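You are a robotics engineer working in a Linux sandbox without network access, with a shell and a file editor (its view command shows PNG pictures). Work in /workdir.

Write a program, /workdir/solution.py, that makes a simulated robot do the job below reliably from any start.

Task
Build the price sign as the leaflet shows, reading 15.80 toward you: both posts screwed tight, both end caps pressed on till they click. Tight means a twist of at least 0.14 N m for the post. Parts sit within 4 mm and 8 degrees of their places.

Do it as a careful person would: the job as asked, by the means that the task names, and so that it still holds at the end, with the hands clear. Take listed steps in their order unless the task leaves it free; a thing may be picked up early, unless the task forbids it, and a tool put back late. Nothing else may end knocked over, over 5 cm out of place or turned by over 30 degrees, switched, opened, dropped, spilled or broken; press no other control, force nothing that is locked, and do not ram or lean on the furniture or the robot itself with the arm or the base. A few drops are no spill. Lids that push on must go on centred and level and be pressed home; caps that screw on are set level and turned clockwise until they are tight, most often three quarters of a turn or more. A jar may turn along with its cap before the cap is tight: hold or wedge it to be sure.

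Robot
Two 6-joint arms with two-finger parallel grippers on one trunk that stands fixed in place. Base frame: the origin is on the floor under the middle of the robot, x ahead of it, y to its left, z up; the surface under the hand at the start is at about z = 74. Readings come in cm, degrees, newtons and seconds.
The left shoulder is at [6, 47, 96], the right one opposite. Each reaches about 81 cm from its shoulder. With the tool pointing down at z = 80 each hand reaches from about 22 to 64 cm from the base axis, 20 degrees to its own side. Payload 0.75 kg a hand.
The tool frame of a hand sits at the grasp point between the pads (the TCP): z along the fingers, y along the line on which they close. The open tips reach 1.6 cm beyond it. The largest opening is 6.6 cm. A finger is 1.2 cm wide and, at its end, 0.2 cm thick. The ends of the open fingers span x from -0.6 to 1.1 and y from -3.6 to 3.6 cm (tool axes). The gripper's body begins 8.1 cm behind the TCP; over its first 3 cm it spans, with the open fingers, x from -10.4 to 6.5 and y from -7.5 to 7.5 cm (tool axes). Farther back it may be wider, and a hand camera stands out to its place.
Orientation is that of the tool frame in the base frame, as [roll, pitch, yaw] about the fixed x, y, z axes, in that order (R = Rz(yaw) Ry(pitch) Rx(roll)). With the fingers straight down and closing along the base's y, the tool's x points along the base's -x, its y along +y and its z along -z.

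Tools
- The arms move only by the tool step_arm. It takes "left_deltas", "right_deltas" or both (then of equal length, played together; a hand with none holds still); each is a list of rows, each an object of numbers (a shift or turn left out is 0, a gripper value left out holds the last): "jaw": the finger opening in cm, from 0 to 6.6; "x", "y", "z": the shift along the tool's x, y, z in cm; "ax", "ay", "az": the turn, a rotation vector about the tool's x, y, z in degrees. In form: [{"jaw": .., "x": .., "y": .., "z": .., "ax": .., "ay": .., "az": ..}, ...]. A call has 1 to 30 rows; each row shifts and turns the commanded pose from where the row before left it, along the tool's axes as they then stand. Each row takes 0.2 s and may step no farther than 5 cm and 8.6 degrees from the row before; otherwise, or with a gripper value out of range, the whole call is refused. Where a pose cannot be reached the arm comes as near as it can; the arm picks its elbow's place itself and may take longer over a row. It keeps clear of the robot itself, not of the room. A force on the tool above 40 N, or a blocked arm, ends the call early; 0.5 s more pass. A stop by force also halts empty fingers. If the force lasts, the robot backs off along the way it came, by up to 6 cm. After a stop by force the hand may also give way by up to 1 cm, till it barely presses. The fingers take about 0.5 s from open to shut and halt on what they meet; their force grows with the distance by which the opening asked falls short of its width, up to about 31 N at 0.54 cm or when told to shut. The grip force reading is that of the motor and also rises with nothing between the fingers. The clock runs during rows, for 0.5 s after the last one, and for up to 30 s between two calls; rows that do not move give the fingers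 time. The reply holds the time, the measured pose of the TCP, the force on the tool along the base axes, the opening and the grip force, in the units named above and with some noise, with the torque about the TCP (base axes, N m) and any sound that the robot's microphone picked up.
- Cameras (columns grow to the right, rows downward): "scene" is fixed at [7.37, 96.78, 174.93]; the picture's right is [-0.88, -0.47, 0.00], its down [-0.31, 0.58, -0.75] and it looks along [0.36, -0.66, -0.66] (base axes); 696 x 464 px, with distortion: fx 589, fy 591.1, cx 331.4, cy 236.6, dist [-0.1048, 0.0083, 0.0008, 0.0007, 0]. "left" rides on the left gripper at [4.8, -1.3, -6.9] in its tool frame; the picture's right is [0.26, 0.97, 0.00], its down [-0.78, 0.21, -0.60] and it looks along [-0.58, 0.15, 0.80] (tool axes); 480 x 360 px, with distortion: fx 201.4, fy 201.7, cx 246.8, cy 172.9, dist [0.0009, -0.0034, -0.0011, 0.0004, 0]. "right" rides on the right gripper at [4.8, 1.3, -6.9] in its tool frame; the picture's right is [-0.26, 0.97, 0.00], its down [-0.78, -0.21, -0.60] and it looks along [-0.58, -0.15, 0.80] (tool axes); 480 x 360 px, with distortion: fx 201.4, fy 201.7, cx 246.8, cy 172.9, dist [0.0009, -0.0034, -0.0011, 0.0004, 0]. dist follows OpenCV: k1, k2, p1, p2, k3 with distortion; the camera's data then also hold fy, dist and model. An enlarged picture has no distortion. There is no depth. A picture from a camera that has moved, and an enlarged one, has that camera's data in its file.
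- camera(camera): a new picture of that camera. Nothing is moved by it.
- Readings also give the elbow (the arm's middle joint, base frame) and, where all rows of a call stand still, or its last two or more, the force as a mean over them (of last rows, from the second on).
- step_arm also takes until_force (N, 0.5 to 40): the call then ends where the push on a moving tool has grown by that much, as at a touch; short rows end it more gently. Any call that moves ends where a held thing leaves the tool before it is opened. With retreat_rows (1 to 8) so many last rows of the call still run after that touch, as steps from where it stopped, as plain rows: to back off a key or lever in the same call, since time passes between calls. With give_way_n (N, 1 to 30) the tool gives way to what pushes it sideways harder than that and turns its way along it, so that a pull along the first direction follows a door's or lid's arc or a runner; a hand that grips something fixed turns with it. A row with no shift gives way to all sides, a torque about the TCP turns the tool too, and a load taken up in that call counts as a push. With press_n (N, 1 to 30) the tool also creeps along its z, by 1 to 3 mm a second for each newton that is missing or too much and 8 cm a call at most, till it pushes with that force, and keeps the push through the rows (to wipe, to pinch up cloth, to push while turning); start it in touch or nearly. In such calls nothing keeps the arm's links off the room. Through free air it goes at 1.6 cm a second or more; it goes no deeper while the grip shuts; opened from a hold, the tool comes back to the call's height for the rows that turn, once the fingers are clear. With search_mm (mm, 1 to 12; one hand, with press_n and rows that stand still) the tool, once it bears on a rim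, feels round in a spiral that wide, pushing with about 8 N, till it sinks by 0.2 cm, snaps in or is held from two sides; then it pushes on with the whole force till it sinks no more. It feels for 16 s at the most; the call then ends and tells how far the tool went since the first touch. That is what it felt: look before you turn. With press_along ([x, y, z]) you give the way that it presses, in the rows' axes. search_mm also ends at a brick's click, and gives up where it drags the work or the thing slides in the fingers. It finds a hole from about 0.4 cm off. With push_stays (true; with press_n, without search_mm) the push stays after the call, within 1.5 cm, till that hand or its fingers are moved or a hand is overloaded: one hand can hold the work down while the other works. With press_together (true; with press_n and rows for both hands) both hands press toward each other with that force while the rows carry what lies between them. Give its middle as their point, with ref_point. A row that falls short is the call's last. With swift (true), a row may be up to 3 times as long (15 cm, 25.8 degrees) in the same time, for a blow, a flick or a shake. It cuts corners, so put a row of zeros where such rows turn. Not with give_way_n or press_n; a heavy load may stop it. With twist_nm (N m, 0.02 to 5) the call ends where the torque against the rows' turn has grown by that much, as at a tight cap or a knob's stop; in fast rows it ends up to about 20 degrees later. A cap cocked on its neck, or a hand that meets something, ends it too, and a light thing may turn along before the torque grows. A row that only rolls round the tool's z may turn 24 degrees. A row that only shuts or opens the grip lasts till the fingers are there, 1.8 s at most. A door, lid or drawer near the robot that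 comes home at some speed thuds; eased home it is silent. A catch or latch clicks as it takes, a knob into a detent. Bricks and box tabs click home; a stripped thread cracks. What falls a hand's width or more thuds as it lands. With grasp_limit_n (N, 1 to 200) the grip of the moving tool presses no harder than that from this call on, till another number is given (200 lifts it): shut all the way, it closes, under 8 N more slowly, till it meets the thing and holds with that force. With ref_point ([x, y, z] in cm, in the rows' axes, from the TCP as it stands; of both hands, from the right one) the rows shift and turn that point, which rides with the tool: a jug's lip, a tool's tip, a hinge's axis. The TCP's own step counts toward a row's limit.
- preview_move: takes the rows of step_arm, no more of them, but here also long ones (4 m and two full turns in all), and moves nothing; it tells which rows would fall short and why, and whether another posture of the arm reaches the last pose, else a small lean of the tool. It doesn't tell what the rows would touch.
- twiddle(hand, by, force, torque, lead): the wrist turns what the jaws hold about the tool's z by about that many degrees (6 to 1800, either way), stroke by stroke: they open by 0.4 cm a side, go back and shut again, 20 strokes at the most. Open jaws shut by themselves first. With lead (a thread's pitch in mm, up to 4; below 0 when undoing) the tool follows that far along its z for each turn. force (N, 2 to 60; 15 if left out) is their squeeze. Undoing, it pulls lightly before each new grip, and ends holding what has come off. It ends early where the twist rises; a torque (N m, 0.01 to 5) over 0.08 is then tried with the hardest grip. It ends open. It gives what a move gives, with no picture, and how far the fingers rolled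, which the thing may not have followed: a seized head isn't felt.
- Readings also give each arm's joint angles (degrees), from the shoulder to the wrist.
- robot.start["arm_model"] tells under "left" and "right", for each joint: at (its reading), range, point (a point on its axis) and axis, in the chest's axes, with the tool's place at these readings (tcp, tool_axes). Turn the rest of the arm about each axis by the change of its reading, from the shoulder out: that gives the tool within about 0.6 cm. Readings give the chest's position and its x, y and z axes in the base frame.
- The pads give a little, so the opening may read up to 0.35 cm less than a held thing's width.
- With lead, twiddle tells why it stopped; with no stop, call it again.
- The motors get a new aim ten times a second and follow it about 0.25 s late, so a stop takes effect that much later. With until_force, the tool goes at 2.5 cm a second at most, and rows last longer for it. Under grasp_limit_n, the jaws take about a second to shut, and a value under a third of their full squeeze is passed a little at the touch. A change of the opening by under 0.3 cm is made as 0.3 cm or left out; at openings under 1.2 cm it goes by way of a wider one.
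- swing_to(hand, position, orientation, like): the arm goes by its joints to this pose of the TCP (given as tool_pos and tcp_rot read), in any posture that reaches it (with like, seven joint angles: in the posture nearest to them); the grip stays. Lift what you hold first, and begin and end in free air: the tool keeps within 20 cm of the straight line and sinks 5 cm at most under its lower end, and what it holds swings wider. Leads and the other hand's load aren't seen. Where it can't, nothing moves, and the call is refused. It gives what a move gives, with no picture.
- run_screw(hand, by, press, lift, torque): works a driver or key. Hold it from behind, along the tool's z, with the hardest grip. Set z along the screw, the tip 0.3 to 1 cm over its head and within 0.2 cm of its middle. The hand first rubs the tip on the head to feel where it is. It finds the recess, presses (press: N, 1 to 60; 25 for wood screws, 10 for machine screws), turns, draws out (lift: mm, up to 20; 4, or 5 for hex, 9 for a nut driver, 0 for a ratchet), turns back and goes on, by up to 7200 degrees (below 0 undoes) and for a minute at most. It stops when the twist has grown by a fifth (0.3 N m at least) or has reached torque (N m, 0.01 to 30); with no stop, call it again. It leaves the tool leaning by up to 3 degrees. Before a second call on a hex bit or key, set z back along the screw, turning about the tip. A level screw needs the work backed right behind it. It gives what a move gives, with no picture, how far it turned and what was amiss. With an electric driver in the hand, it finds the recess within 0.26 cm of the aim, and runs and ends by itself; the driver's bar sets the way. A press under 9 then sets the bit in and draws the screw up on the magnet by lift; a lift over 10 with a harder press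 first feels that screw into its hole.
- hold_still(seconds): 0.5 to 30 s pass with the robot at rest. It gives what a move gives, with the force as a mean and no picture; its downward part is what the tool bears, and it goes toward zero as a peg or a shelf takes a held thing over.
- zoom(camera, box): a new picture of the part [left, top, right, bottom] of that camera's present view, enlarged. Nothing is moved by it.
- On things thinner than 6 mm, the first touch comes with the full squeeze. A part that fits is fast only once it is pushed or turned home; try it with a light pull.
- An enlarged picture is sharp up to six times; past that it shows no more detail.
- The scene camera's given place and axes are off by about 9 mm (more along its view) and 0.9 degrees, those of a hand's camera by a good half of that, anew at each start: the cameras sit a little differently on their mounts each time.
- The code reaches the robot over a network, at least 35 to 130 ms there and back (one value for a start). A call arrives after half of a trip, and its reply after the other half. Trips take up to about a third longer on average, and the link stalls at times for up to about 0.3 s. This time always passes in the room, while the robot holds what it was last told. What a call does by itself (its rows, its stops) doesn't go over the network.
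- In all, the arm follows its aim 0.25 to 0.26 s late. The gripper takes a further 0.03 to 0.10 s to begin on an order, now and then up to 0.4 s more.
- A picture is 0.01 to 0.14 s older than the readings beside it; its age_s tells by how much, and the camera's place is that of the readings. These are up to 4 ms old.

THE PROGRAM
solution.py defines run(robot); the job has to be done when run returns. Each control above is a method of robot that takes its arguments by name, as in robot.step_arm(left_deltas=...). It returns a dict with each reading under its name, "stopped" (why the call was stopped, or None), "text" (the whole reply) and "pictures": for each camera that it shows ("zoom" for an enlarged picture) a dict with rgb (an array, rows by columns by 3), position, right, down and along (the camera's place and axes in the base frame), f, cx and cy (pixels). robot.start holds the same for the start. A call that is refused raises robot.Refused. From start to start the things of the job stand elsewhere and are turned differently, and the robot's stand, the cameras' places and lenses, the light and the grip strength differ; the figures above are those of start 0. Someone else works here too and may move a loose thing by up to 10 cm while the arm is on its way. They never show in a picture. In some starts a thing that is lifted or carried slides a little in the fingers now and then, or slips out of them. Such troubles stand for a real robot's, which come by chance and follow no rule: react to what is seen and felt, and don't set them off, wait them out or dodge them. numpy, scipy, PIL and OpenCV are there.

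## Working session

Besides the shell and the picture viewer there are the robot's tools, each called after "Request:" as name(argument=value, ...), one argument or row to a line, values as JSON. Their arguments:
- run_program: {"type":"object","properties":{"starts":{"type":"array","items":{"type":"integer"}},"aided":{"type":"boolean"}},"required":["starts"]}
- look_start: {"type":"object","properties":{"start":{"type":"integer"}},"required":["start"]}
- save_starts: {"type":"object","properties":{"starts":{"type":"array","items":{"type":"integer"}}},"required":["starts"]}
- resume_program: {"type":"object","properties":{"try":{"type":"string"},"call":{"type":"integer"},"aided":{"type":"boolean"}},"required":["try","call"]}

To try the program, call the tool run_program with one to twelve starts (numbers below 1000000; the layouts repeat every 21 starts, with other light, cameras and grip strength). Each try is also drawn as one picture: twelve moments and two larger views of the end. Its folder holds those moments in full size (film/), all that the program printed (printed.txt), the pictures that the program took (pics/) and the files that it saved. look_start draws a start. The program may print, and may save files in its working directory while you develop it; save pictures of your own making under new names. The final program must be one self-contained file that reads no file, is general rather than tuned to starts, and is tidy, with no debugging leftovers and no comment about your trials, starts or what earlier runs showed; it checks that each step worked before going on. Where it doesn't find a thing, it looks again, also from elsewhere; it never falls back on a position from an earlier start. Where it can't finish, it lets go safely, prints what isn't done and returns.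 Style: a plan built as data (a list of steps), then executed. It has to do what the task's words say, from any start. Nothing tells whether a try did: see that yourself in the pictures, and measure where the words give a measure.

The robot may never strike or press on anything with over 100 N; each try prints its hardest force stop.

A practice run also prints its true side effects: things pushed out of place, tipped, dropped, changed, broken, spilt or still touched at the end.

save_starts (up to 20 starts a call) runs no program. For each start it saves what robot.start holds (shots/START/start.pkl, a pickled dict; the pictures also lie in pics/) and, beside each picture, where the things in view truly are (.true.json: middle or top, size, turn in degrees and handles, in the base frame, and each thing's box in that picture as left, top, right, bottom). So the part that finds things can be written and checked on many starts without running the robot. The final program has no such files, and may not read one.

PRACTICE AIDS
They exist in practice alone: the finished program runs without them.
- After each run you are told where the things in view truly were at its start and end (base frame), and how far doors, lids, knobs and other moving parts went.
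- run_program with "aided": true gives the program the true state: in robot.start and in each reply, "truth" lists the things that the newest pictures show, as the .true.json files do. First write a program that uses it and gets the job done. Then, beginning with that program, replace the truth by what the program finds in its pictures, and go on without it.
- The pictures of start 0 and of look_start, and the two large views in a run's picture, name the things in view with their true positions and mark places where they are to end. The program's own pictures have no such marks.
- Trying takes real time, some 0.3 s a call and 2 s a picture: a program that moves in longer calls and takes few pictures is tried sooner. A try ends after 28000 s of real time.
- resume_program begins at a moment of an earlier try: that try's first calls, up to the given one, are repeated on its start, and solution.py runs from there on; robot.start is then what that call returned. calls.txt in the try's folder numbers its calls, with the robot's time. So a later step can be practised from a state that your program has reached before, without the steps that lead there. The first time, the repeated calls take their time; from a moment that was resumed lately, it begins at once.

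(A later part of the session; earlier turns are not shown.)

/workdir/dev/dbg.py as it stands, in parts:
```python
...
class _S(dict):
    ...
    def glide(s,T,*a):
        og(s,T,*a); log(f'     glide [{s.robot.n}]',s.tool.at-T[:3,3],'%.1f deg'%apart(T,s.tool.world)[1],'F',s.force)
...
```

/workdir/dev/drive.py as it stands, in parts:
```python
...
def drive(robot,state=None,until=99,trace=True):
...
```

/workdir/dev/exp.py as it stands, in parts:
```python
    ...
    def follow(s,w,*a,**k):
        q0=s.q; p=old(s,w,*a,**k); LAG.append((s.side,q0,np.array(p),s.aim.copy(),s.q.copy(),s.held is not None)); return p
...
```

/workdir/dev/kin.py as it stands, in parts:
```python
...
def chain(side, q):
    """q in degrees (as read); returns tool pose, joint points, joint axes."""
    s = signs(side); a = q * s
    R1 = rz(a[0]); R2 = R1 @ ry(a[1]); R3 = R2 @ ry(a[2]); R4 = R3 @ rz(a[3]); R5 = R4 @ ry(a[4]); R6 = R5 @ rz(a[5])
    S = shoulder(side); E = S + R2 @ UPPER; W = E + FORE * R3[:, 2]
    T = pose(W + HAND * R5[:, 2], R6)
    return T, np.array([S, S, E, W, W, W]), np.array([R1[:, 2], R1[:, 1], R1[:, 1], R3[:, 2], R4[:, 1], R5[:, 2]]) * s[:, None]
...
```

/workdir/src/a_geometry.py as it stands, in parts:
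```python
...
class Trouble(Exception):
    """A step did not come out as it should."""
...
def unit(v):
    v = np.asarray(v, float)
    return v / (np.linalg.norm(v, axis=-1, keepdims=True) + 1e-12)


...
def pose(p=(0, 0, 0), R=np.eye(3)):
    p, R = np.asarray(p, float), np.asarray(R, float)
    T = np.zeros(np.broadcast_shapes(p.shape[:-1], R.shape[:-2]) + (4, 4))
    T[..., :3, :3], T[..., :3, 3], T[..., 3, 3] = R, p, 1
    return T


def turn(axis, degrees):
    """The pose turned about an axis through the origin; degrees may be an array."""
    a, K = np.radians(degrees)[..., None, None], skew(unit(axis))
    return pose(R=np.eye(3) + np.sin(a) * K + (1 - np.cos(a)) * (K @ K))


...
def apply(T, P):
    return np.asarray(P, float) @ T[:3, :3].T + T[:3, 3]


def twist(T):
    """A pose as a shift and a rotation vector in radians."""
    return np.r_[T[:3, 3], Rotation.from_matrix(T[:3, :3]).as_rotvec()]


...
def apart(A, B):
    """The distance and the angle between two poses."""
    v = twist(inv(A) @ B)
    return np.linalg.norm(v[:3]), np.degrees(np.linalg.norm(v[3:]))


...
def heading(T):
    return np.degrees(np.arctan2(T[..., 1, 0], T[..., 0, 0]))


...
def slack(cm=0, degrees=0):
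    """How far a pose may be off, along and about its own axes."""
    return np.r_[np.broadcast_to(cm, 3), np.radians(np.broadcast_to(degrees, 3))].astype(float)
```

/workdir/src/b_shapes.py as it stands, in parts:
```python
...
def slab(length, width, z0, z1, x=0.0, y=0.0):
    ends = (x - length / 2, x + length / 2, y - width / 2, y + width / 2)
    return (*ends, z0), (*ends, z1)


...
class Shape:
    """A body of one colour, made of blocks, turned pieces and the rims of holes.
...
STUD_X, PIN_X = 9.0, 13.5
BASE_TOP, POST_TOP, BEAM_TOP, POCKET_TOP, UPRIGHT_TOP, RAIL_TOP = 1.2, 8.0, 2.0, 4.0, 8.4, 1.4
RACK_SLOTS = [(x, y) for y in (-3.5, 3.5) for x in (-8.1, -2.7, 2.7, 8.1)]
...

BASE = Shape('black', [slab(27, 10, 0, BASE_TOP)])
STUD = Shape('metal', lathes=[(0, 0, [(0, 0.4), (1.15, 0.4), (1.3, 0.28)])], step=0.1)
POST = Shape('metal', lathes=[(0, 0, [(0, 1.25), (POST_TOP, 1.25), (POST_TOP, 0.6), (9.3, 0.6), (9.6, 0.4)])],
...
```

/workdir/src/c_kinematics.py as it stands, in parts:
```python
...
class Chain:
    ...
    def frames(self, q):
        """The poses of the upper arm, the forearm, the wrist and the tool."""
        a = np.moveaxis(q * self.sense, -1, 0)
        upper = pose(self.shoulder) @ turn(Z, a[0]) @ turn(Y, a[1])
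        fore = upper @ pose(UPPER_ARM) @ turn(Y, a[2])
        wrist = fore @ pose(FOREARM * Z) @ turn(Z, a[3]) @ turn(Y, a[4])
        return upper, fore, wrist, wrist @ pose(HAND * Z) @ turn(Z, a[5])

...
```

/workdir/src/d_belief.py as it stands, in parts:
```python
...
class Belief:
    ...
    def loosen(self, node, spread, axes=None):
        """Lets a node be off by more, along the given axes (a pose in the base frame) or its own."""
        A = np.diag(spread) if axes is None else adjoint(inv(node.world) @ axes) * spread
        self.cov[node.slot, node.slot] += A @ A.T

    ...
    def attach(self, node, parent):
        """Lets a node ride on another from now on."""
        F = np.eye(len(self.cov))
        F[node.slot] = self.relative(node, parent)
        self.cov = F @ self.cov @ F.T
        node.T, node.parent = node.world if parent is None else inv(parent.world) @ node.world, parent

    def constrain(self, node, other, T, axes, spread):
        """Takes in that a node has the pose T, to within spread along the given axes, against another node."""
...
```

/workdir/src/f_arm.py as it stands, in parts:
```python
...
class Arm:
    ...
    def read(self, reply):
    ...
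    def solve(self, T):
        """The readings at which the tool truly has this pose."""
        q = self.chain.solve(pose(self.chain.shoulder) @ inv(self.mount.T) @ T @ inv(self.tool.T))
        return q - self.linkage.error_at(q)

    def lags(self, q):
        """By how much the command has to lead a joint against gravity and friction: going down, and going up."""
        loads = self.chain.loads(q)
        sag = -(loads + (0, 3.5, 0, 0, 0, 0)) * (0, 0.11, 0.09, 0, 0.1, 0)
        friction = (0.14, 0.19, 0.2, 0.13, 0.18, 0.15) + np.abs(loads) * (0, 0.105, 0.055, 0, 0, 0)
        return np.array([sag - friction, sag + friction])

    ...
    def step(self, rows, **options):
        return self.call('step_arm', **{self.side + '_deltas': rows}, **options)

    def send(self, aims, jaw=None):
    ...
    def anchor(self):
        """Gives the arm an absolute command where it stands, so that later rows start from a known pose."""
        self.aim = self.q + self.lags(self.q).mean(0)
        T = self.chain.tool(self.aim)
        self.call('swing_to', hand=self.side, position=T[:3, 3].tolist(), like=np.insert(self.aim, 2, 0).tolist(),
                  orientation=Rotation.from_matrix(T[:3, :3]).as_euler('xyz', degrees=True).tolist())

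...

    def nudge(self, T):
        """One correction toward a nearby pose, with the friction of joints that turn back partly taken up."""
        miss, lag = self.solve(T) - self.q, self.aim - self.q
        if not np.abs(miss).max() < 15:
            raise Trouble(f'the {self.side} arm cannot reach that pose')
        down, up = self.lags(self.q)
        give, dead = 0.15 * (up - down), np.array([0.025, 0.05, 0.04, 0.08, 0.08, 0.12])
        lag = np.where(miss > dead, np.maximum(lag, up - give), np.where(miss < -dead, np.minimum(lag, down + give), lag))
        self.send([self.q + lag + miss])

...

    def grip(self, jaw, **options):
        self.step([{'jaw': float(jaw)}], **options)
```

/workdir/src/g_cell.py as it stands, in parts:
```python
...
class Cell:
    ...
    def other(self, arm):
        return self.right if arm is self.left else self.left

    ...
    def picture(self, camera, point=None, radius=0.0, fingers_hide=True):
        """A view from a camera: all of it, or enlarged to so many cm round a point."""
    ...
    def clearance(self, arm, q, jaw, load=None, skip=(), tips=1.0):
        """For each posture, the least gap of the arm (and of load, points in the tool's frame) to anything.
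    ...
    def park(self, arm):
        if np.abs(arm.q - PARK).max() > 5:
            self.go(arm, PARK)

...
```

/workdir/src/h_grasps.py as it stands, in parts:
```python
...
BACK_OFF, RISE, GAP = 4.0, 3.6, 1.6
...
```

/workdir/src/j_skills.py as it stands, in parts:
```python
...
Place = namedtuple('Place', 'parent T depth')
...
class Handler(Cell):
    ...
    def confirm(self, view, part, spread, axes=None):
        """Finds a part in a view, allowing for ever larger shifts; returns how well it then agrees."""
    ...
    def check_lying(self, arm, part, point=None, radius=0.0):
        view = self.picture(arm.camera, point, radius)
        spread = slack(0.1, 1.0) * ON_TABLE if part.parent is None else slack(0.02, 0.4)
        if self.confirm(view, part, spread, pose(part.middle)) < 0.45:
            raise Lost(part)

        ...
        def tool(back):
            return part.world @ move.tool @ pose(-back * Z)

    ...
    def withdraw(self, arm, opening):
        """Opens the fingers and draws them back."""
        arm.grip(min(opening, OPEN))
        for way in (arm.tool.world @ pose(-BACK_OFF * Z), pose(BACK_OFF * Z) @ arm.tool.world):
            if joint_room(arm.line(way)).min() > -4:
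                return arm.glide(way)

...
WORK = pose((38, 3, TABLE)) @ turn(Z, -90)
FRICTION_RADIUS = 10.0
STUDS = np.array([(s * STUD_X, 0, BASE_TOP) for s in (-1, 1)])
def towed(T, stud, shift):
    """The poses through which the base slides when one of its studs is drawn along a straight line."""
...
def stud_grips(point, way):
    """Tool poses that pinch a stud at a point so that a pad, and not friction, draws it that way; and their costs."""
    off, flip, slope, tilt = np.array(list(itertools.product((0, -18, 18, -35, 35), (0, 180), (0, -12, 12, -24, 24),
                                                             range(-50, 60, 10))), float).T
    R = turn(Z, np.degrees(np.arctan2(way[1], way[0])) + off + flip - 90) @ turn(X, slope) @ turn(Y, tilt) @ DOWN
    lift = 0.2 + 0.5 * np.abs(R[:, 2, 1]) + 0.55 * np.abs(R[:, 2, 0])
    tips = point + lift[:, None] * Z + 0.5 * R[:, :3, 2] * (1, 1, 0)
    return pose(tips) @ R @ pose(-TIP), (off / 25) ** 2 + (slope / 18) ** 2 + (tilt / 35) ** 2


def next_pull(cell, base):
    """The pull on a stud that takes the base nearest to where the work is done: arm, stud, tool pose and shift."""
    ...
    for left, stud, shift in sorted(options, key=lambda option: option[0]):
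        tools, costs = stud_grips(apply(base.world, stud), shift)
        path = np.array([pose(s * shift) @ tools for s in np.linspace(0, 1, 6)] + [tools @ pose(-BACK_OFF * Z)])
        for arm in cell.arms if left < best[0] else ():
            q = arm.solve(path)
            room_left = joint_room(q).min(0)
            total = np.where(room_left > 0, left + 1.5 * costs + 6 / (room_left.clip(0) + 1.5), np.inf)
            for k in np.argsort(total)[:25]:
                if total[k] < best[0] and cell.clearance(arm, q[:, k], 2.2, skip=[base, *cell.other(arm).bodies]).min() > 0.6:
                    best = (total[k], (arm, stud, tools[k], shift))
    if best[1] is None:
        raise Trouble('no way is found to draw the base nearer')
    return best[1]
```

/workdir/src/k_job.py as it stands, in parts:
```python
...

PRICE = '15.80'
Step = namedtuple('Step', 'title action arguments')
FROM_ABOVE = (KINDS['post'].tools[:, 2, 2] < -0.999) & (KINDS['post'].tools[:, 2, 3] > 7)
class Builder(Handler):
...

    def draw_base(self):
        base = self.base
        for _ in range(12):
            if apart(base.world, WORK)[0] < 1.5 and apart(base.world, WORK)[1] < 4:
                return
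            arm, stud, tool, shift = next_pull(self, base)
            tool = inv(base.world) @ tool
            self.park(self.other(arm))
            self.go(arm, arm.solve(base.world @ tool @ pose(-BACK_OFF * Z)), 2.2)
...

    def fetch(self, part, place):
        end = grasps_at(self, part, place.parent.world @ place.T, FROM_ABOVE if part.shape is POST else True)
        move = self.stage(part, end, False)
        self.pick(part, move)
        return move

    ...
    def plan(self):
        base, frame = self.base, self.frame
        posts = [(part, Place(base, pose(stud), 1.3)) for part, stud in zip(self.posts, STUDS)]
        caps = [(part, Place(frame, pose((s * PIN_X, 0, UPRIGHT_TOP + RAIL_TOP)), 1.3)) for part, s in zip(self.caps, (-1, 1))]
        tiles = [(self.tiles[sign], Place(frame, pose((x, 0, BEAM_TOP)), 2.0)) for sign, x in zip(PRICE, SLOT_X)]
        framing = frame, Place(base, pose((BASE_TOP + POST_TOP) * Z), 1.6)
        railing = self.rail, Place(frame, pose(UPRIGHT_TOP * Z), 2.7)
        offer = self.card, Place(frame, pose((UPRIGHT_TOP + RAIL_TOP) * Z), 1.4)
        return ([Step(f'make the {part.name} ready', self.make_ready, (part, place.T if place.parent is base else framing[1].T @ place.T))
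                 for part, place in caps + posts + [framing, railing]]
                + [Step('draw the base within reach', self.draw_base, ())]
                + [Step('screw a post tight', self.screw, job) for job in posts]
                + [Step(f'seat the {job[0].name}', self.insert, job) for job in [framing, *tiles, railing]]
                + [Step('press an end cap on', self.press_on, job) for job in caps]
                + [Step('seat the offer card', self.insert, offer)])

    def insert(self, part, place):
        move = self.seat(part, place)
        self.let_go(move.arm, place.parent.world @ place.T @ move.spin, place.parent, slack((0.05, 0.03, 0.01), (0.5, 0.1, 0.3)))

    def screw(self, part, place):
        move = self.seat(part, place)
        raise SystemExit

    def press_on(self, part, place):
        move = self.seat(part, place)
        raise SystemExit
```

```bash
cd /workdir; cat dev/dbg.py dev/exp.py dev/drive.py dev/fake.py dev/t_plan.py dev/stored.py dev/layouts.py dev/mont.py; cat solution.py; python3 dev/layouts.py
```

```text
"""development helpers: logging, overlays, truth"""
import sys, pickle, os, time
sys.path.insert(0,'/workdir/src')
from g_cell import *
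from PIL import Image
np.set_printoptions(precision=2,suppress=True,linewidth=200)
LOG=[None]
def log(*a):
    if LOG[0] is None: LOG[0]=open('log.txt','a')
    print(*a,file=LOG[0],flush=True)
def overlay(view, bodies, others=None, k=2, gain=190):
    img=np.clip((view.raw.clip(0)**0.75)*gain,0,255).astype(np.uint8)
    img=cv2.resize(img,None,fx=k,fy=k,interpolation=cv2.INTER_CUBIC)
    if view.blind.any():
        cs,_=cv2.findContours(cv2.resize(view.blind,None,fx=k,fy=k,interpolation=cv2.INTER_NEAREST),cv2.RETR_LIST,cv2.CHAIN_APPROX_SIMPLE)
        cv2.drawContours(img,cs,-1,(90,90,255),1)
    bodies=[b for b in bodies if view.shows(b)]
    for b in bodies:
        p=Edges(view,b,bodies if others is None else others,gap=5,most=2000)
        for uv,o in zip(p.uv,p.outer):
            x,y=(uv+0.5)*k-0.5
            cv2.circle(img,(int(round(x*8)),int(round(y*8))),8,(0,255,0) if o else (0,255,255),-1,cv2.LINE_AA,3)
    return img
def sheet(imgs, cols, out='/tmp/m.png', scale=1):
    h=max(i.shape[0] for i in imgs); w=max(i.shape[1] for i in imgs); rows=(len(imgs)+cols-1)//cols
    W=np.zeros((h*rows,w*cols,3),np.uint8)
    for j,i in enumerate(imgs): W[(j//cols)*h:(j//cols)*h+i.shape[0],(j%cols)*w:(j%cols)*w+i.shape[1]]=i
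    if scale!=1: W=cv2.resize(W,None,fx=scale,fy=scale,interpolation=cv2.INTER_AREA)
    Image.fromarray(W).save(out)
class Spy:
    """wraps the robot: counts calls, keeps the last reply"""
    def __init__(s,robot): s.robot=robot; s.start=robot.start; s.Refused=robot.Refused; s.n=0; s.last=robot.start; s.truth={}
    def __getattr__(s,name):
        f=getattr(s.robot,name)
        def g(**kw):
            s.n+=1; r=f(**kw); s.last=r
            if r.get('truth'): s.truth=r['truth']
            if r.get('stopped') or name in ('twiddle',) or 'press_n' in kw or 'heard' in r.get('text','') or r.get('sound'):
                log(f'  [{s.n} {name}]', {k:v for k,v in kw.items() if 'deltas' not in k}, r.get('stopped'), '|', [l for l in r['text'].split('\n') if not l.startswith(('left_','right_','chest'))])
            return r
        return g
NV=[0]
def instrument(cls):
    old=cls.take_in
    def take_in(self,view,bodies=None):
        t=time.time(); marks=old(self,view,bodies); NV[0]+=1
        os.makedirs('v',exist_ok=True)
        Image.fromarray(overlay(view,self.things,k=1)).save(f'v/{NV[0]:03d}.jpg',quality=90)
        log(f'  v{NV[0]:03d} [{self.robot.n}] {view.camera.name} f{view.f:.0f} %.1fs'%(time.time()-t),' '.join(f'{b.name}:{m:.2f}' for b,m in marks.items() if m<0.75 or b.parent in [a.tool for a in self.arms]),'(%d)'%len(marks))
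        return marks
    cls.take_in=take_in

import builtins; builtins.log=log
def save_state(c,name):
    r=c.robot; n=r.n; c.robot=None
    for a in c.arms: a.robot=None
    import io
    class P(pickle.Pickler):
        def persistent_id(self,o): return SHARED.get(id(o))
    with open(f'{name}.pkl','wb') as f: P(f).dump((n,c))
    c.robot=r
    for a in c.arms: a.robot=r
    log(f'== saved {name} at call {n}')
def shared():
    import h_grasps as H
    d={k:v for k,v in vars(H).items() if isinstance(v,H.Shape)}; d.update({'K'+k:v for k,v in H.KINDS.items()}); return d
class _S(dict):
    def get(s,i):
        if not s: s.update({id(v):k for k,v in shared().items()})
        return dict.get(s,i)
SHARED=_S()
def load_state(path,robot=None):
    d=shared()
    class U(pickle.Unpickler):
        def persistent_load(self,k): return d[k]
    n,c=U(open(path,'rb')).load(); c.robot=robot
    for a in c.arms: a.robot=robot
    if robot is not None: robot.n=n
    return c
def trace_moves():
    old=Arm.nudge
    def nudge(s,T):
        b=s.tool.at-T[:3,3]; old(s,T); log(f'     nudge [{s.robot.n}]',b,'->',s.tool.at-T[:3,3],'%.1f deg'%apart(T,s.tool.world)[1],'F',s.force)
    Arm.nudge=nudge
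    og=Arm.glide
    def glide(s,T,*a):
        og(s,T,*a); log(f'     glide [{s.robot.n}]',s.tool.at-T[:3,3],'%.1f deg'%apart(T,s.tool.world)[1],'F',s.force)
    Arm.glide=glide
from dbg import *
from layouts import layout
from h_grasps import *
def which_layout(robot):
    fr=[t for t in robot.start['truth'] if t['name'] in('sign frame','top rail')]
    for n in range(20):
        L=layout(n)
        if all(np.abs(np.array(L[t['name']][0]['centre'])-t['centre']).max()<0.3 for t in fr): return n,L
def from_truth(c,L):
    def add(name,shape,T,parent=None,sp=slack(0.1,0.5)*ON_TABLE):
        kind=[k for k in KINDS.values() if k.shape is shape]
        n=Part(name,kind[0]) if kind else Node(name,T,shape,parent); n.T,n.parent=T,parent; c.things.append(n); setattr(c,name,n)
        if sp is not None: c.belief.add(n,sp)
        return n
    at=lambda p,yaw: pose((p[0],p[1],TABLE))@turn(Z,yaw)
    card=np.array(L['offer card'][0]['centre']); b=card+[-4,30,0]; tight=slack(0.02,0.05)*ON_TABLE
    base=add('base',BASE,at(b,-90),sp=tight)
    c.studs=[add('stud',STUD,pose((s*STUD_X,0,BASE_TOP)),base,None) for s in(-1,1)]
    rack=add('rack',RACK,at(b+[-5,30,0],-90),sp=tight)
    c.tiles={k:add('tile'+k,TILE,pose((x,y,RACK_TOP)),rack,slack((.03,.03,0),(0.5,0,0.3))) for k,(x,y) in zip('83.10569',RACK_SLOTS)}
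    stand=add('stand',STAND,at(card,-90),sp=tight); add('card',CARD,pose((0,0,STAND_TOP)),stand,slack((.03,.05,0),(1.5,0,0.3)))
    for name,key,sh in(('frame','sign frame',FRAME),('rail','top rail',RAIL)): add(name,sh,at(L[key][0]['centre'],L[key][0]['yaw']))
    c.caps=[add('cap',CAP,at(t['centre'],0)) for t in L['end cap']]
    c.posts=[add('post',POST,at(t['centre'],t['yaw'])@pose((-4.8,0,1.25))@turn(Y,90),sp=slack((0,.1,.1),(0.5,0,0))) for t in L['post']]
    add('leaflet',LEAFLET,at(b+[11,40,0],-98),sp=None)
def vantage(c,arm,point,dist,roll,tilt=(0,0)):
    """a posture whose camera sees point from dist away"""
    best=None
    out=unit(np.r_[(point-arm.chain.shoulder)[:2],0]); az=np.degrees(np.arctan2(out[1],out[0]))
    for lean in range(0,70,5):
        R=turn(np.cross(out,Z),lean+tilt[0])@turn(out,tilt[1])@turn(Z,az+roll)@DOWN
        cam=R@arm.camera.T; T=pose(point-cam[:3,3]-dist*(cam[:3,:3]@unit([0,-0.42,1])))@R
        q=arm.solve(T)
        if joint_room(q)>4 and c.clearance(arm,q,OPEN)[0]>2: return q
def calibrate(c,arm,points,save=None):
    for i,(dist,roll,tilt) in enumerate(((36,0,(0,0)),(28,80,(0,15)),(28,-80,(10,-15)),(22,150,(-10,0)),(22,0,(25,0)),(22,-140,(0,10)))):
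        q=vantage(c,arm,points[i%len(points)],dist,roll,tilt)
        if q is None: log('no vantage',i); continue
        c.go(arm,q,OPEN); bodies=[b for b in c.things if b.name not in('leaflet','card','stand')]
        if i==0:
            for w in (6.6,2.0):
                arm.grip(w); v=c.picture(arm.camera,apply(arm.tool.world,TIP),2.0+w/4,fingers_hide=False)
                m=fit(c.belief,v,arm.tips,arm.fingers[:0]); log('tips',w,list(m.values()),twist(arm.camera.T)[:3])
                Image.fromarray(overlay(v,arm.tips,k=1)).save(f'tips_{arm.side}{w}.png')
            arm.grip(OPEN)
        c.look(arm.camera,bodies=bodies)
        log('  q err',arm.linkage.errors[:6],'cam',arm.camera.T[:3,3],'play',twist(arm.tool.T)*[1,1,1,57,57,57],'doubt',c.belief.doubt(arm.tool,c.base)*[1,1,1,57,57,57])
def keep(c,view,store,tag):
    store.append(dict(tag=tag,raw=view.raw.astype(np.float16),f=view.f,centre=view.centre,T=view.camera.world,blind=view.blind,things=[(b.name,b.world) for b in c.things]))
LAG=[]
def watch_lag():
    old=Arm.follow
    def follow(s,w,*a,**k):
        q0=s.q; p=old(s,w,*a,**k); LAG.append((s.side,q0,np.array(p),s.aim.copy(),s.q.copy(),s.held is not None)); return p
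    Arm.follow=follow
from exp import *
from k_job import *
import glob, traceback
def begin(robot):
    c=Builder(robot); n,L=which_layout(robot); from_truth(c,L)
    c.things.remove(c.leaflet)
    for arm in c.arms: arm.anchor()
    for arm in c.arms: c.park(arm)
    v=c.picture(c.scene); c.take_in(v); c.table.note(v)
    for arm in c.arms: c.calibrate(arm,[c.base,c.rack,c.frame,c.rail]); log('qerr',arm.linkage.errors,'cam',arm.camera.T[:3,3])
    c.posts.sort(key=lambda p:-p.at[1]); c.caps.sort(key=lambda p:-p.at[1])
    return c
def drive(robot,state=None,until=99,trace=True):
    robot=Spy(robot); instrument(Cell)
    if trace: trace_moves()
    if state: c=load_state(glob.glob('/workdir/runs/%s*/%s.pkl'%state)[0],robot)
    else: c=begin(robot); c.k=0; save_state(c,'s0')
    try:
        for step in c.plan()[c.k:until]:
            log('##',c.k,step.title); step.action(*step.arguments); c.k+=1; save_state(c,f's{c.k}')
    except SystemExit: save_state(c,'exit')
    except Trouble: log(traceback.format_exc()[-500:]); save_state(c,'exit')
    return c
from exp import *
from h_grasps import *
class Fake:
    def __init__(s,n): s.start=pickle.load(open(f'/workdir/shots/{n}/start.pkl','rb')); s.n=0
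from fake import *
import sys
def sview(c,r):
    p=r.start['pictures']['scene']; K=np.array([[p['f'],0,p['cx']],[0,p.get('fy',p['f']),p['cy']],[0,0,1]])
    K2=K.copy(); K2[1,1]=p['f']; rgb=cv2.undistort(p['rgb'],K,np.array(p['dist']),None,K2)
    return View(rgb/table_colour(rgb),p['f'],(p['cx'],p['cy']),c.scene)
if __name__=='__main__':
  for n in map(int,sys.argv[1:]):
    r=Fake(n); c=Cell(r); from_truth(c,layout(n)); c.table.note(sview(c,r))
    W=pose((38,3,TABLE))@turn(Z,-90); zone=np.vstack([apply(T,BASE.skin) for T in (W,c.base.world)])
    print(n,end=':')
    posts=sorted(c.posts,key=lambda p:-p.at[1]); caps=sorted(c.caps,key=lambda p:-p.at[1])
    k=KINDS['post']; top=(k.tools[:,2,2]<-0.999)&(k.tools[:,2,3]>7)
    jobs=[(posts[0],(-9,0,1.2),top),(posts[1],(9,0,1.2),top),(caps[0],(-13.5,0,19),True),(caps[1],(13.5,0,19),True),(c.frame,(0,0,9.2),True),(c.rail,(0,0,17.6),True),(c.card,(0,0,19),True)]
    jobs+=[(c.tiles[k],(x,0,11.2),True) for k,x in zip('15.80',SLOT_X)]
    c.table.known[(c.table.points[...,0]>23)&(c.table.points[...,0]<80)&(np.abs(c.table.points[...,1])<58)]=1
    for part,p,among in jobs:
        end=grasps_at(c,part,W@pose(p),among,False); out=[]; t=time.time()
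        for hop in range(4):
            try: start=grasps_now(c,part)
            except Trouble: out.append('UNREACHABLE'); break
            m=best_move(c,part.kind,start,end); sk=lambda m: ' sk%.0f'%apart(m.tool,part.kind.tools[m.grasp])[1] if m and apart(m.tool,part.kind.tools[m.grasp])[1]>1 else ''
            inzone=c.table.at(c.table.from_outlines([zone]),apply(part.world,part.shape.skin)).min()<berth(apply(part.world,part.shape.skin)) and part.parent is None
            if m.cost<12 and not inzone: out.append('%s%.1f%s'%(m.arm.side[0],m.cost,sk(m))); break
            tot,spot,m=best_stop(c,part,start,end,[zone])
            if spot is None: out.append('FAIL %.1f'%start.costs.min()); break
            part.T=spot@m.spin; part.parent=None
            out.append('%s%.1f%s(%.0f,%.0f,t%.0f)'%(m.arm.side[0],m.cost,sk(m),*part.middle[:2],angle(part.T[:3,2],Z)))
        print(' '+part.name,' '.join(out),'%.0fs'%(time.time()-t) if time.time()-t>5 else '',end=';')
    print()
from dbg import *
import b_shapes as B
def load(run):
    S=pickle.load(open(f'/workdir/runs/{run}/views.pkl','rb')); out=[]
    for s in S:
        v=View(s['raw'].astype(np.float32),s['f'],s['centre'],Node('cam',s['T']),s['blind'])
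        sh=lambda n: getattr(B,'TILE' if n.startswith('tile') else n.upper(),None)
        v.things=[Node(n,T,sh(n)) for n,T in s['things'] if sh(n) is not None and n!='leaflet']; v.tag=s['tag']; out.append(v)
    return out
def plain(v,k=1): return cv2.resize(np.clip((v.raw.clip(0)**0.75)*200,0,255).astype(np.uint8),None,fx=k,fy=k,interpolation=cv2.INTER_CUBIC)
def refit(v,name,shape=None,cm=0.3,deg=1.0,extra=()):
    b=Belief(); body=[t for t in v.things if t.name==name][0]
    if shape is not None: body.shape=shape
    b.add(body,slack(cm,deg)); m=fit(b,v,[body],[t for t in v.things if v.shows(t)]); return body,m
def rectify(v,W,o,a,b,ra,rb,S,tick=1.0,gain=330):
    A=np.arange(ra[0],ra[1],1/S); Bv=np.arange(rb[1],rb[0],-1/S)
    P=np.array(o,float)+A[None,:,None]*np.array(a)+Bv[:,None,None]*np.array(b)
    uv=v.project(apply(W,P))[0].astype(np.float32)
    im=cv2.remap(v.raw,uv[...,0],uv[...,1],cv2.INTER_CUBIC); im=np.clip(im.clip(0)**0.8*gain,0,255).astype(np.uint8).copy()
    for k in np.arange(np.ceil(ra[0]/tick)*tick,ra[1],tick):
        x=min(int(round((k-ra[0])*S)),len(A)-1); im[::6,x]=(0,255,255); cv2.putText(im,'%g'%k,(x+1,10),0,0.38,(0,0,255))
    for k in np.arange(np.ceil(rb[0]/tick)*tick,rb[1],tick):
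        y=min(int(round((rb[1]-k)*S)),len(Bv)-1); im[y,::6]=(0,255,255); cv2.putText(im,'%g'%k,(0,y-1),0,0.38,(0,0,255))
    return im
import json,glob
def layout(n):
    out={}
    for f in glob.glob(f'/workdir/shots/{n}/pics/*.true.json'):
        for t in json.load(open(f))['things']:
            L=out.setdefault(t['name'],[])
            if not any(u['centre']==t['centre'] for u in L): L.append(t)
    return out
if __name__=='__main__':
    names={}
    for n in range(20):
        L=layout(n); f=lambda k:' '.join('(%.0f,%.0f,%d)'%(t['centre'][0],t['centre'][1],t['yaw']) for t in L.get(k,[]))
        print(n,'card',f('offer card')[:-5],'F',f('sign frame'),'R',f('top rail'),'P',f('post'),'C',f('end cap'))
        for k,v in L.items(): names[k]=v[0]
    for k,v in names.items(): print(k,v['centre'],v['size'],v['yaw'],v['tilt'],v['foot_top_z'])
import sys
from PIL import Image
def mont(files, cols, out, scale=1.0):
    ims=[Image.open(f).convert('RGB') for f in files]
    w=int(max(i.width for i in ims)*scale); h=int(max(i.height for i in ims)*scale)
    rows=(len(ims)+cols-1)//cols
    W=Image.new('RGB',(w*cols,h*rows))
    for j,i in enumerate(ims):
        W.paste(i.resize((int(i.width*scale),int(i.height*scale)),Image.LANCZOS),((j%cols)*w,(j//cols)*h))
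    W.save(out)
if __name__=='__main__':
    mont(sys.argv[4:], int(sys.argv[2]), sys.argv[1], float(sys.argv[3]))
import sys; sys.path.insert(0,'/workdir/dev')
from drive import *
def run(robot):
    robot=Spy(robot); instrument(Cell)
    c=load_state('/workdir/runs/017_start10/exit.pkl',robot); arm=c.left; post=arm.held
    c.belief.attach(post,c.base); arm.held=None; arm.grip(3.6)
    def wind(j6):
        T=pose(post.at+7.6*Z)@turn(Z,np.arange(0,360,5.))@DOWN; q=arm.solve(T); return q[np.abs(q[:,5]-j6).argmin()]
    for stroke in range(6):
        arm.anchor(); q=wind(160); arm.follow([q]); T=arm.frames(q)[2]; arm.settle(T,0.1,0.2)
        c.confirm(c.picture(arm.camera),post,slack((0.02,0.02,0.15),(0.3,0.3,0)))
        log('stroke',stroke,'post',twist(inv(c.base.world)@post.world)[:3],'tool-post',arm.tool.at-post.at,arm.q)
        arm.grip(0,grasp_limit_n=15); log(' jaw',arm.jaw,robot.last['left_finger_force'],robot.last['left_torque'])
        for k in range(5):
            r=arm.step([{'az':15,'z':0.125*15/360}]*4,twist_nm=0.2)
            log('   ',arm.q[5].round(1),r['left_torque'],arm.force,arm.tool.at-post.at,r['stopped'])
            if r['stopped']: break
        arm.grip(3.6)
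        if r['stopped'] and stroke>2: break
    arm.anchor(); arm.glide(pose(4*Z)@arm.tool.world); c.look(arm.camera)
0 card (64,-25 F (50,-29,-86) R (57,-29,-96) P (44,12,-101) (70,-23,-74) C (39,9,-174) (40,-13,108)
1 card (69,-20 F (49,-20,-68) R (60,-21,-85) P (46,44,-129) (50,2,-15) C (48,22,-46) (54,16,63)
2 card (69,-20 F (46,-30,-92) R (41,-8,-16) P (49,23,-95) (52,10,-91) C (55,20,157) (46,9,-51)
3 card (64,-35 F (36,-26,89) R (53,-38,101) P (39,10,97) (71,-19,44) C (46,13,-104) (50,-6,53)
4 card (59,-20 F (42,-8,-7) R (47,-33,-95) P (42,44,-59) (40,-21,-103) C (44,17,-119) (33,16,-36)
5 card (64,-25 F (54,-31,-78) R (31,-10,79) P (45,17,160) (43,5,-19) C (51,11,6) (49,-5,-111)
6 card (69,-20 F (36,-11,-63) R (54,-20,-73) P (42,25,-158) (54,7,122) C (50,21,-98) (42,9,-180)
7 card (64,-20 F (35,-21,130) R (57,-26,-84) P (37,35,116) (48,-1,-25) C (71,24,-52) (47,14,52)
8 card (69,-20 F (55,-23,-84) R (63,-25,-92) P (47,39,-149) (44,-11,47) C (50,14,15) (57,4,-163)
9 card (59,-20 F (50,-27,89) R (32,-26,-75) P (43,23,-178) (38,16,10) C (39,37,-96) (46,4,-113)
10 card (64,-25 F (50,-25,-88) R (58,-25,100) P (32,17,114) (38,-10,55) C (44,9,26) (47,-5,51)
11 card (69,-20 F (57,-16,-90) R (61,-25,-89) P (69,32,82) (38,-17,-71) C (48,24,-43) (44,2,-168)
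12 card (69,-20 F (52,-23,-90) R (61,-21,-76) P (56,11,-113) (41,-1,-127) C (39,34,-50) (47,-22,-80)
13 card (59,-20 F (34,-18,90) R (53,-24,-93) P (39,16,173) (43,-7,138) C (40,32,-167) (32,9,-67)
14 card (69,-20 F (50,-23,94) R (61,-23,-88) P (38,43,50) (48,3,63) C (48,17,159) (56,18,27)
15 card (59,-20 F (38,-24,-103) R (47,-21,-92) P (70,13,42) (35,6,10) C (40,19,157) (37,11,-16)
16 card (64,-35 F (35,-26,159) R (58,-43,87) P (59,12,176) (42,-1,-120) C (70,12,81) (47,-15,-7)
17 card (64,-25 F (42,-25,-64) R (57,-34,-97) P (65,39,-60) (40,0,37) C (44,22,56) (49,-9,60)
18 card (59,-15 F (29,-13,-98) R (54,-20,-91) P (40,13,-51) (25,4,-117) C (45,23,-2) (47,-5,160)
19 card (59,-15 F (33,-12,-153) R (51,-21,-94) P (34,32,58) (34,11,84) C (42,14,-156) (45,7,-118)
sign frame [32.9, -12.3, 79.5] [29.0, 2.8, 11.1] -153.0 0 [74.0, 85.1]
figure one tile [46.5, 36.9, 77.6] [3.6, 1.0, 6.2] -90.0 0 [74.5, 80.7]
figure five tile [53.5, 47.7, 77.6] [3.6, 1.0, 6.2] -90.0 0 [74.5, 80.7]
point tile [46.5, 42.3, 77.6] [3.6, 1.0, 6.2] -90.0 0 [74.5, 80.7]
figure eight tile [46.5, 53.1, 77.6] [3.6, 1.0, 6.2] -90.0 0 [74.5, 80.7]
figure zero tile [53.5, 53.1, 77.6] [3.6, 1.0, 6.2] -90.0 0 [74.5, 80.7]
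top rail [50.8, -20.8, 75.4] [29.4, 2.8, 2.8] -94.0 0 [74.0, 76.8]
offer card [59.0, -15.0, 78.1] [18.0, 0.5, 7.5] -90.0 0 [74.4, 81.9]
post [34.3, 32.2, 75.2] [2.5, 2.5, 9.6] 58.0 90 [74.0, 76.5]
end cap [42.5, 14.2, 75.1] [2.2, 2.2, 2.2] -156.0 0 [74.0, 76.2]
figure nine tile [53.5, 36.9, 77.6] [3.6, 1.0, 6.2] -90.0 0 [74.5, 80.7]
figure three tile [46.5, 47.7, 77.6] [3.6, 1.0, 6.2] -90.0 0 [74.5, 80.7]
figure six tile [53.5, 42.3, 77.6] [3.6, 1.0, 6.2] -90.0 0 [74.5, 80.7]
sign base [55.0, 15.0, 75.2] [27.0, 10.0, 2.5] -90.0 0 [74.0, 76.5]
```

View /workdir/start0/pics/000_scene.png

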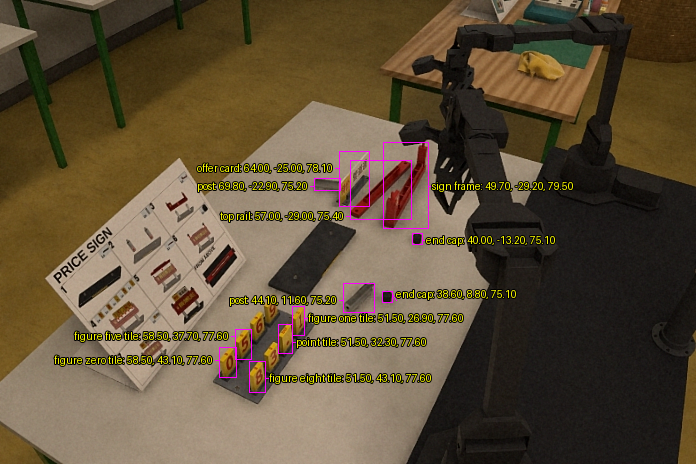

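```bash
cd /workdir; python3 - <<'EOF'
import re
def sub(f,a,b,n=1):
    s=open(f).read(); assert a in s,(f,a); open(f,'w').write(s.replace(a,b,n))
sub('src/b_shapes.py',"= 1.2, 8.0, 2.0","= 1.4, 8.0, 2.0")
sub('src/b_shapes.py',"BASE = Shape('black', [slab(27, 10, 0, BASE_TOP)])","BASE = Shape('black', [slab(27, 10, 0, 1.2), (slab(27, 10, 0, 1.2)[1], slab(26.6, 9.6, 0, BASE_TOP)[1])])")
sub('src/b_shapes.py',"[(0, 0.4), (1.15, 0.4), (1.3, 0.28)]","[(0, 0.4), (0.95, 0.4), (1.1, 0.28)]")
s=open('src/f_arm.py').read()
a=s.index("    def nudge(self, T):"); b=s.index("    def grip(self")
s=s[:a]+'''    def nudge(self, T, gain=0.85):
        """One correction toward a nearby pose, with the friction of joints that turn back partly taken up."""
        miss, (down, up) = self.solve(T) - self.q, self.lags(self.q)
        if not np.abs(miss).max() < 15:
            raise Trouble(f'the {self.side} arm cannot reach that pose')
        lag = np.clip(self.aim - self.q, down - 0.8, up + 0.8)
        middle, half = (up + down) / 2, (up - down) / 2 * (0.5, 0.75, 0.3, 0.5, 0.5, 0.5)
        dead = np.array([0.05, 0.06, 0.06, 0.12, 0.12, 0.15])
        lag = np.where(miss > dead, np.maximum(lag, middle + half), np.where(miss < -dead, np.minimum(lag, middle - half), lag))
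        self.send([self.q + lag + gain * miss])

    def settle(self, T, within=0.07, height=0.15, tries=5):
        for _ in range(tries):
            miss = T[:3, 3] - self.tool.at
            if np.hypot(*miss[:2]) < within and abs(miss[2]) < height and apart(T, self.tool.world)[1] < 7 * within:
                break
            self.nudge(T)

'''+s[b:]
open('src/f_arm.py','w').write(s)
EOF
cat runs/020*/calls.txt | tail -5 | cut -c1-200; ls runs/020*; tail -30 runs/020*/log.txt | cut -c1-160; cat runs/020*/printed.txt | tail -30 | cut -c1-300
```

```text
460 778.9 s step_arm
461 779.7 s step_arm
462 780.5 s swing_to
463 782.4 s step_arm
464 782.5 s zoom
calls.txt
film
film.png
log.txt
pics
printed.txt
solution.py
v
    98.5 [0.42, 0.12, -0.03] [-2.   0.9  0.2] [0.02 0.05 7.68] None
    38.7 [0.32, 0.17, 0.06] [-1.6  1.2  0.4] [0.04 0.04 7.65] None
    -21.2 [0.24, 0.3, 0.12] [-0.5 -0.2 -0.2] [0.03 0.03 7.63] None
    -81.5 [0.19, 0.33, 0.07] [ 1.2 -1.2  0.2] [0.01 0.03 7.61] None
    -141.3 [0.17, 0.24, 0.07] [-2.2  2.5  0. ] [0.01 0.04 7.59] None
  v004 [426] left f197 0.2s  (3)
stroke 3 post [-8.97  0.04  1.59] tool-post [0.04 0.02 7.81] [ 48.53  35.49  81.7   -2.04  63.78 157.63]
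 jaw 2.44 14.0 [-0.27, 0.01, 0.01]
    98.1 [0.12, -0.08, 0.05] [ 2.1 -2.  -1. ] [-0.    0.02  7.77] None
    38.2 [0.12, 0.19, 0.1] [ 2.5 -3.4 -0.5] [0.01 0.04 7.74] None
    -21.3 [0.33, 0.45, 0.08] [ 2.5 -2.3  0.7] [0.02 0.05 7.72] None
    -81.5 [0.36, 0.42, 0.13] [ 1.9 -3.6  0.2] [0.03 0.05 7.7 ] None
    -141.6 [0.31, 0.37, 0.09] [ 2.4 -4.2  1.3] [0.04 0.06 7.67] None
  v005 [437] left f197 0.1s post:0.71 (3)
stroke 4 post [-8.97  0.04  1.48] tool-post [0.06 0.06 7.91] [ 48.46  35.5   81.71  -1.93  63.8  157.62]
 jaw 2.44 13.4 [0.12, 0.2, 0.01]
    99.1 [-0.02, 0.14, 0.09] [ 2.8 -2.1  0.7] [0.01 0.01 7.87] None
    38.8 [-0.42, -0.11, 0.08] [-3.2  2.8  0.1] [0.01 0.03 7.84] None
    -21.2 [-0.23, 0.0, 0.05] [-2.9  4.6  0.3] [0.02 0.06 7.82] None
    -80.7 [-0.07, 0.08, 0.3] [-1.2  0.4  0.7] [0.07 0.1  7.81] None
    -140.4 [0.02, 0.13, 0.35] [-2.1  1.9 -0.3] [0.12 0.03 7.83] None
  v006 [454] left f197 0.2s  (3)
stroke 5 post [-8.97  0.04  1.38] tool-post [ 0.17 -0.1   8.06] [ 48.51  35.59  81.44  -2.01  63.63 157.7 ]
 jaw 2.44 12.8 [0.24, 0.06, 0.02]
    98.7 [-0.03, -0.06, 0.19] [ 6.9 -8.2 -0.8] [0.03 0.1  8.08] None
    39.1 [0.16, 0.09, 0.17] [ 7.8 -9.9 -0.5] [0.06 0.08 8.11] None
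    -21.1 [0.17, 0.03, 0.23] [ 6.4 -8.   0.7] [0.04 0.06 8.13] None
    -80.8 [0.38, 0.23, 0.15] [  7.5 -10.5  -0.1] [-0.    0.03  8.13] None
    -141.2 [0.38, 0.22, 0.2] [ 2.8 -4.4 -0.1] [0.02 0.08 8.14] None
  v007 [464] left f197 0.1s  (4)
```

```bash
cd /workdir; grep -n "drag\|pull" runs/017_start10/log.txt | cut -c1-170 | head -50
```

```text
150:  pull left -9.0 [-17.43  -1.57   0.  ] pred err [ 0.2  -0.01  0.    0.    0.   -0.68] [59.47  5.11 74.  ] -88.11007004210444
162:   drag [0.99 0.93 0.21] [ 28.8 -12.1  -8.7] 0.83
164:   drag [1.33 1.38 0.37] [25.2 -6.9 -7.6] 0.78
169:  pull left -9.0 [-17.41  -1.73   0.  ] pred err [ 0.08  1.42  0.    0.    0.   -8.64] [55.77  6.1  74.  ] -72.64560390178707
184:   drag [ 1.05 -0.78  0.04] [26.5 11.2 -7.4] 0.9
186:   drag [ 1.94 -1.43  0.26] [24.4  4.5 -8.4] 0.76
192:  pull right 9.0 [-17.25  -2.96   0.  ] pred err [-0.25  1.37  0.   -0.   -0.    9.02] [53.23  4.49 74.  ] -86.09046238222254
204:   drag [ 1.33 -0.6   0.52] [27.9 16.8 -6.3] 0.78
209:  pull right 9.0 [-17.42  -1.66   0.  ] pred err [-0.58  1.43  0.   -0.   -0.    8.24] [51.67  3.71 74.  ] -92.56759850197972
217:   drag [1.33 0.76 0.02] [ 28.  -11.9  -4. ] 0.74
219:   drag [2.05 1.23 0.04] [23.6 -4.1 -2.7] 0.74
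221:   drag [1.9  1.24 0.  ] [21.6 -2.6 -1.3] 0.74
223:   drag [ 1.63  0.74 -0.01] [16.9 -2.3 -2.9] 0.76
226:  pull left -9.0 [-13.98  -0.7    0.  ] pred err [ 0.1  -0.47  0.    0.    0.   -2.72] [43.98  4.45 74.  ] -61.7944044175337
238:   drag [ 1.3  -0.76  0.05] [26.9 14.  -8.9] 0.74
240:   drag [ 1.93 -1.3   0.05] [25.1  8.3 -7.2] 0.74
242:   drag [ 2.08 -1.38  0.04] [21.8  3.8 -8.8] 0.74
245:  pull right 9.0 [-10.24  -2.52   0.  ] pred err [-0.03 -0.2   0.   -0.   -0.    2.  ] [39.31  1.84 74.  ] -84.71807863978441
252:   drag [ 1.64 -1.2   0.07] [24.8 12.2 -7.9] 0.74
255:  pull right 9.0 [-2.14  1.12  0.  ] pred err [ 0.05  0.01  0.   -0.   -0.    0.04] [39.04  1.76 74.  ] -86.24037014290839
267:   drag [ 1.59 -1.22  0.04] [23.3  9.9 -5.6] 0.74
270:  pull right 9.0 [-1.63  1.22  0.  ] pred err [ 0.01 -0.01  0.   -0.   -0.    0.09] [39.02  1.83 74.  ] -86.34800224695435
276:   drag [ 1.53 -1.18  0.06] [22.1  9.  -6.7] 0.74
279:  pull right 9.0 [-1.6   1.15  0.  ] pred err [-0.01  0.01  0.   -0.   -0.    0.08] [38.99  1.82 74.  ] -86.4388145759689
291:   drag [ 1.5  -1.16  0.04] [15.3  2.7 -6.1] 0.74
294:  pull right 9.0 [-1.55  1.16  0.  ] pred err [ 0.04  0.03  0.   -0.   -0.    0.03] [38.98  1.81 74.  ] -86.51253382205431
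306:   drag [ 1.45 -1.16  0.06] [16.2  2.4 -9.1] 0.74
309:  pull right 9.0 [-1.53  1.17  0.  ] pred err [ 0.03 -0.01  0.   -0.   -0.    0.16] [38.93  1.86 74.  ] -86.59386541311221
```

```bash
cd /workdir; python3 - <<'EOF'
def sub(f,a,b,n=1):
    s=open(f).read(); assert a in s,(f,a); open(f,'w').write(s.replace(a,b,n))
sub('src/j_skills.py',"lift = 0.2 + 0.5 * np.abs(R[:, 2, 1])","lift = 0.15 + 1.0 * np.abs(R[:, 2, 1])")
sub('src/j_skills.py',"FRICTION_RADIUS = 10.0","FRICTION_RADIUS, STUD_OPENING = 10.0, 1.9")
sub('src/j_skills.py',"cell.clearance(arm, q[:, k], 2.2,","cell.clearance(arm, q[:, k], STUD_OPENING,")
sub('src/j_skills.py',"(off / 25) ** 2 + (slope / 18) ** 2","(off / 25) ** 2 + (slope / 13) ** 2")
s=open('src/k_job.py').read()
a=s.index("    def draw_base(self):"); b=s.index("    def fetch(self")
s=s[:a]+'''    def pull(self, arm, stud, tool, shift):
        """Pinches a stud and draws it along, the command leading by as much as the arm gives."""
        base = self.base
        tool = inv(base.world) @ tool
        self.park(self.other(arm))
        self.go(arm, arm.solve(base.world @ tool @ pose(-BACK_OFF * Z)), STUD_OPENING)
        self.check_lying(arm, base)
        arm.glide(base.world @ tool @ pose(-1.8 * Z))
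        self.check_lying(arm, base, apply(base.world, stud), 6)
        arm.glide(base.world @ tool)
        arm.settle(base.world @ tool, 0.15, 0.1)
        arm.grip(0)
        start, gripped, count = base.world, arm.tool.world, int(np.linalg.norm(shift) / 3.5) + 1
        lead, moved = 1.3 * unit(shift) - 0.3 * Z, np.zeros(3)
        try:
            for goal in np.arange(1, count + 1)[:, None] / count * shift:
                if 0.45 < arm.jaw < 1.3:
                    arm.glide(pose(goal + lead) @ gripped, 0.8)
                    moved = arm.tool.at - gripped[:3, 3]
                    lead = np.clip(lead + 0.7 * (goal - 0.1 * Z - moved), (-3, -3, -0.9), (3, 3, 0))
                    log('   drag', moved - goal, lead, arm.force, arm.jaw)
        except Trouble:
            moved = arm.tool.at - gripped[:3, 3]
        base.T = towed(start, stud, moved * (1, 1, 0))[-1]
        self.belief.loosen(base, slack(0.3, 2.0) * ON_TABLE)
        arm.anchor()
        self.withdraw(arm, STUD_OPENING)
        predicted = base.world
        self.check_lying(arm, base)
        log('  pull', arm.side, stud[0], shift, 'pred err', twist(inv(predicted) @ base.world) * [1, 1, 1, 57, 57, 57], base.at, heading(base.world))

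    def draw_base(self):
        for pulls in range(14):
            distance, turned = apart(self.base.world, WORK)
            if distance < 2 + pulls / 6 and turned < 3 + pulls / 3:
                return
            self.pull(*next_pull(self, self.base))
        raise Trouble('the base could not be drawn within reach')

'''+s[b:]
a=s.index("    def screw(self, part, place):")
s=s[:a]+'''    def screw(self, part, place):
        """Sets a post on its stud and turns it, stroke by stroke, until it is down and the fingers slip on it."""
        move = self.seat(part, place)
        arm, seat = move.arm, place.parent.world @ place.T
        self.belief.attach(part, place.parent)
        self.belief.loosen(part, slack(0.3, 3))
        self.belief.constrain(part, place.parent, seat @ move.spin, seat, slack((0.02, 0.02, np.inf), (0.3, 0.3, np.inf)))
        arm.held = None
        arm.grip(3.6)
        tight = 0
        for stroke in range(12):
            arm.anchor()
            q = arm.solve(pose(part.at + 7.6 * Z) @ turn(Z, np.arange(0, 360, 5.0)) @ DOWN)
            q = q[np.abs(q[:, 5] - 155 * arm.chain.sign).argmin()]
            arm.follow([q])
            arm.settle(arm.frames(q)[2], 0.1, 0.2)
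            self.confirm(self.picture(arm.camera), part, slack((0, 0, 0.1)))
            height = (inv(place.parent.world @ place.T) @ part.world)[2, 3]
            arm.grip(0, grasp_limit_n=(15, 20, 25, 200, 200)[tight])
            twists = []
            for _ in range(5):
                reply = arm.step([{'az': 15, 'z': PITCH * 15 / 360}] * 4)
                twists.append(reply[arm.side + '_torque'][2])
            log('   stroke', stroke, 'h %.2f' % height, arm.jaw, reply[arm.side + '_finger_force'], twists, arm.q[5].round(), arm.force)
            arm.grip(3.6, grasp_limit_n=200)
            tight += np.mean(twists[-2:]) > 0.17 and height < 0.15
            if tight == 5:
                break
        arm.anchor()
        self.withdraw(arm, 3.6)

    def press_on(self, part, place):
        move = self.seat(part, place)
        raise SystemExit
'''
s=s.replace("Place(base, pose(stud), 1.3)","Place(base, pose(stud), 1.1)").replace("PRICE = '15.80'\n","PRICE, PITCH = '15.80', 0.125\n")
open('src/k_job.py','w').write(s)
open('solution.py','w').write('''import sys; sys.path.insert(0,'/workdir/dev')
from drive import *
def run(robot): drive(robot)
''')
EOF
python3 -c "
import sys; sys.path.insert(0,'dev')
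from drive import *
print(len(BASE.edges), BASE.solids)"
```

```text
1128 [[ 0.   0.   0.6 13.5  5.   0.6  0. ]
 [ 0.   0.   1.3 13.5  5.   0.1  0. ]]
```

Request:
run_program(
  starts=[10],
  aided=true,
)

```text
start 10: the program ran to its end; ended at 348 s after 159 calls; force stops 0; side effects: none; picture: runs/021_start10/film.png
truly, at the start (base frame, cm): sign frame middle [50.5, -24.9, 79.5], turned -88.0 degrees; figure one tile middle [51.5, 26.9, 77.6], turned -90.0 degrees; figure five tile middle [58.5, 37.7, 77.6], turned -90.0 degrees; point tile middle [51.5, 32.3, 77.6], turned -90.0 degrees; figure eight tile middle [51.5, 43.1, 77.6], turned -90.0 degrees; figure zero tile middle [58.5, 43.1, 77.6], turned -90.0 degrees; top rail middle [58.1, -25.3, 75.4], turned 100.0 degrees; offer card middle [64.0, -25.0, 78.1], turned -90.0 degrees; post middle [32.4, 17.3, 75.2], turned 114.0 degrees; post middle [38.1, -9.6, 75.2], turned 55.0 degrees; end cap middle [44.2, 8.7, 75.1], turned 26.0 degrees; end cap middle [47.3, -5.0, 75.1], turned 51.0 degrees; sign base middle [60.0, 5.0, 75.2], turned -90.0 degrees
truly, at the end (base frame, cm): sign frame middle [46.2, -41.5, 79.5], turned -47.0 degrees; figure one tile middle [51.5, 26.9, 77.6], turned -90.0 degrees; figure five tile middle [58.5, 37.7, 77.6], turned -90.0 degrees; point tile middle [51.5, 32.3, 77.6], turned -90.0 degrees; figure eight tile middle [51.5, 43.1, 77.6], turned -90.0 degrees; figure zero tile middle [58.5, 43.1, 77.6], turned -90.0 degrees; top rail middle [58.1, -25.4, 75.4], turned 101.0 degrees; offer card middle [64.0, -25.0, 78.1], turned -90.0 degrees; post middle [39.0, 48.7, 78.8], turned 82.0 degrees; post middle [34.6, -21.6, 78.8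], turned -61.0 degrees; end cap middle [35.0, 35.3, 75.1], turned -154.0 degrees; end cap middle [36.8, -51.3, 75.1], turned -109.0 degrees; sign base middle [60.0, 5.0, 75.2], turned -90.0 degrees
```

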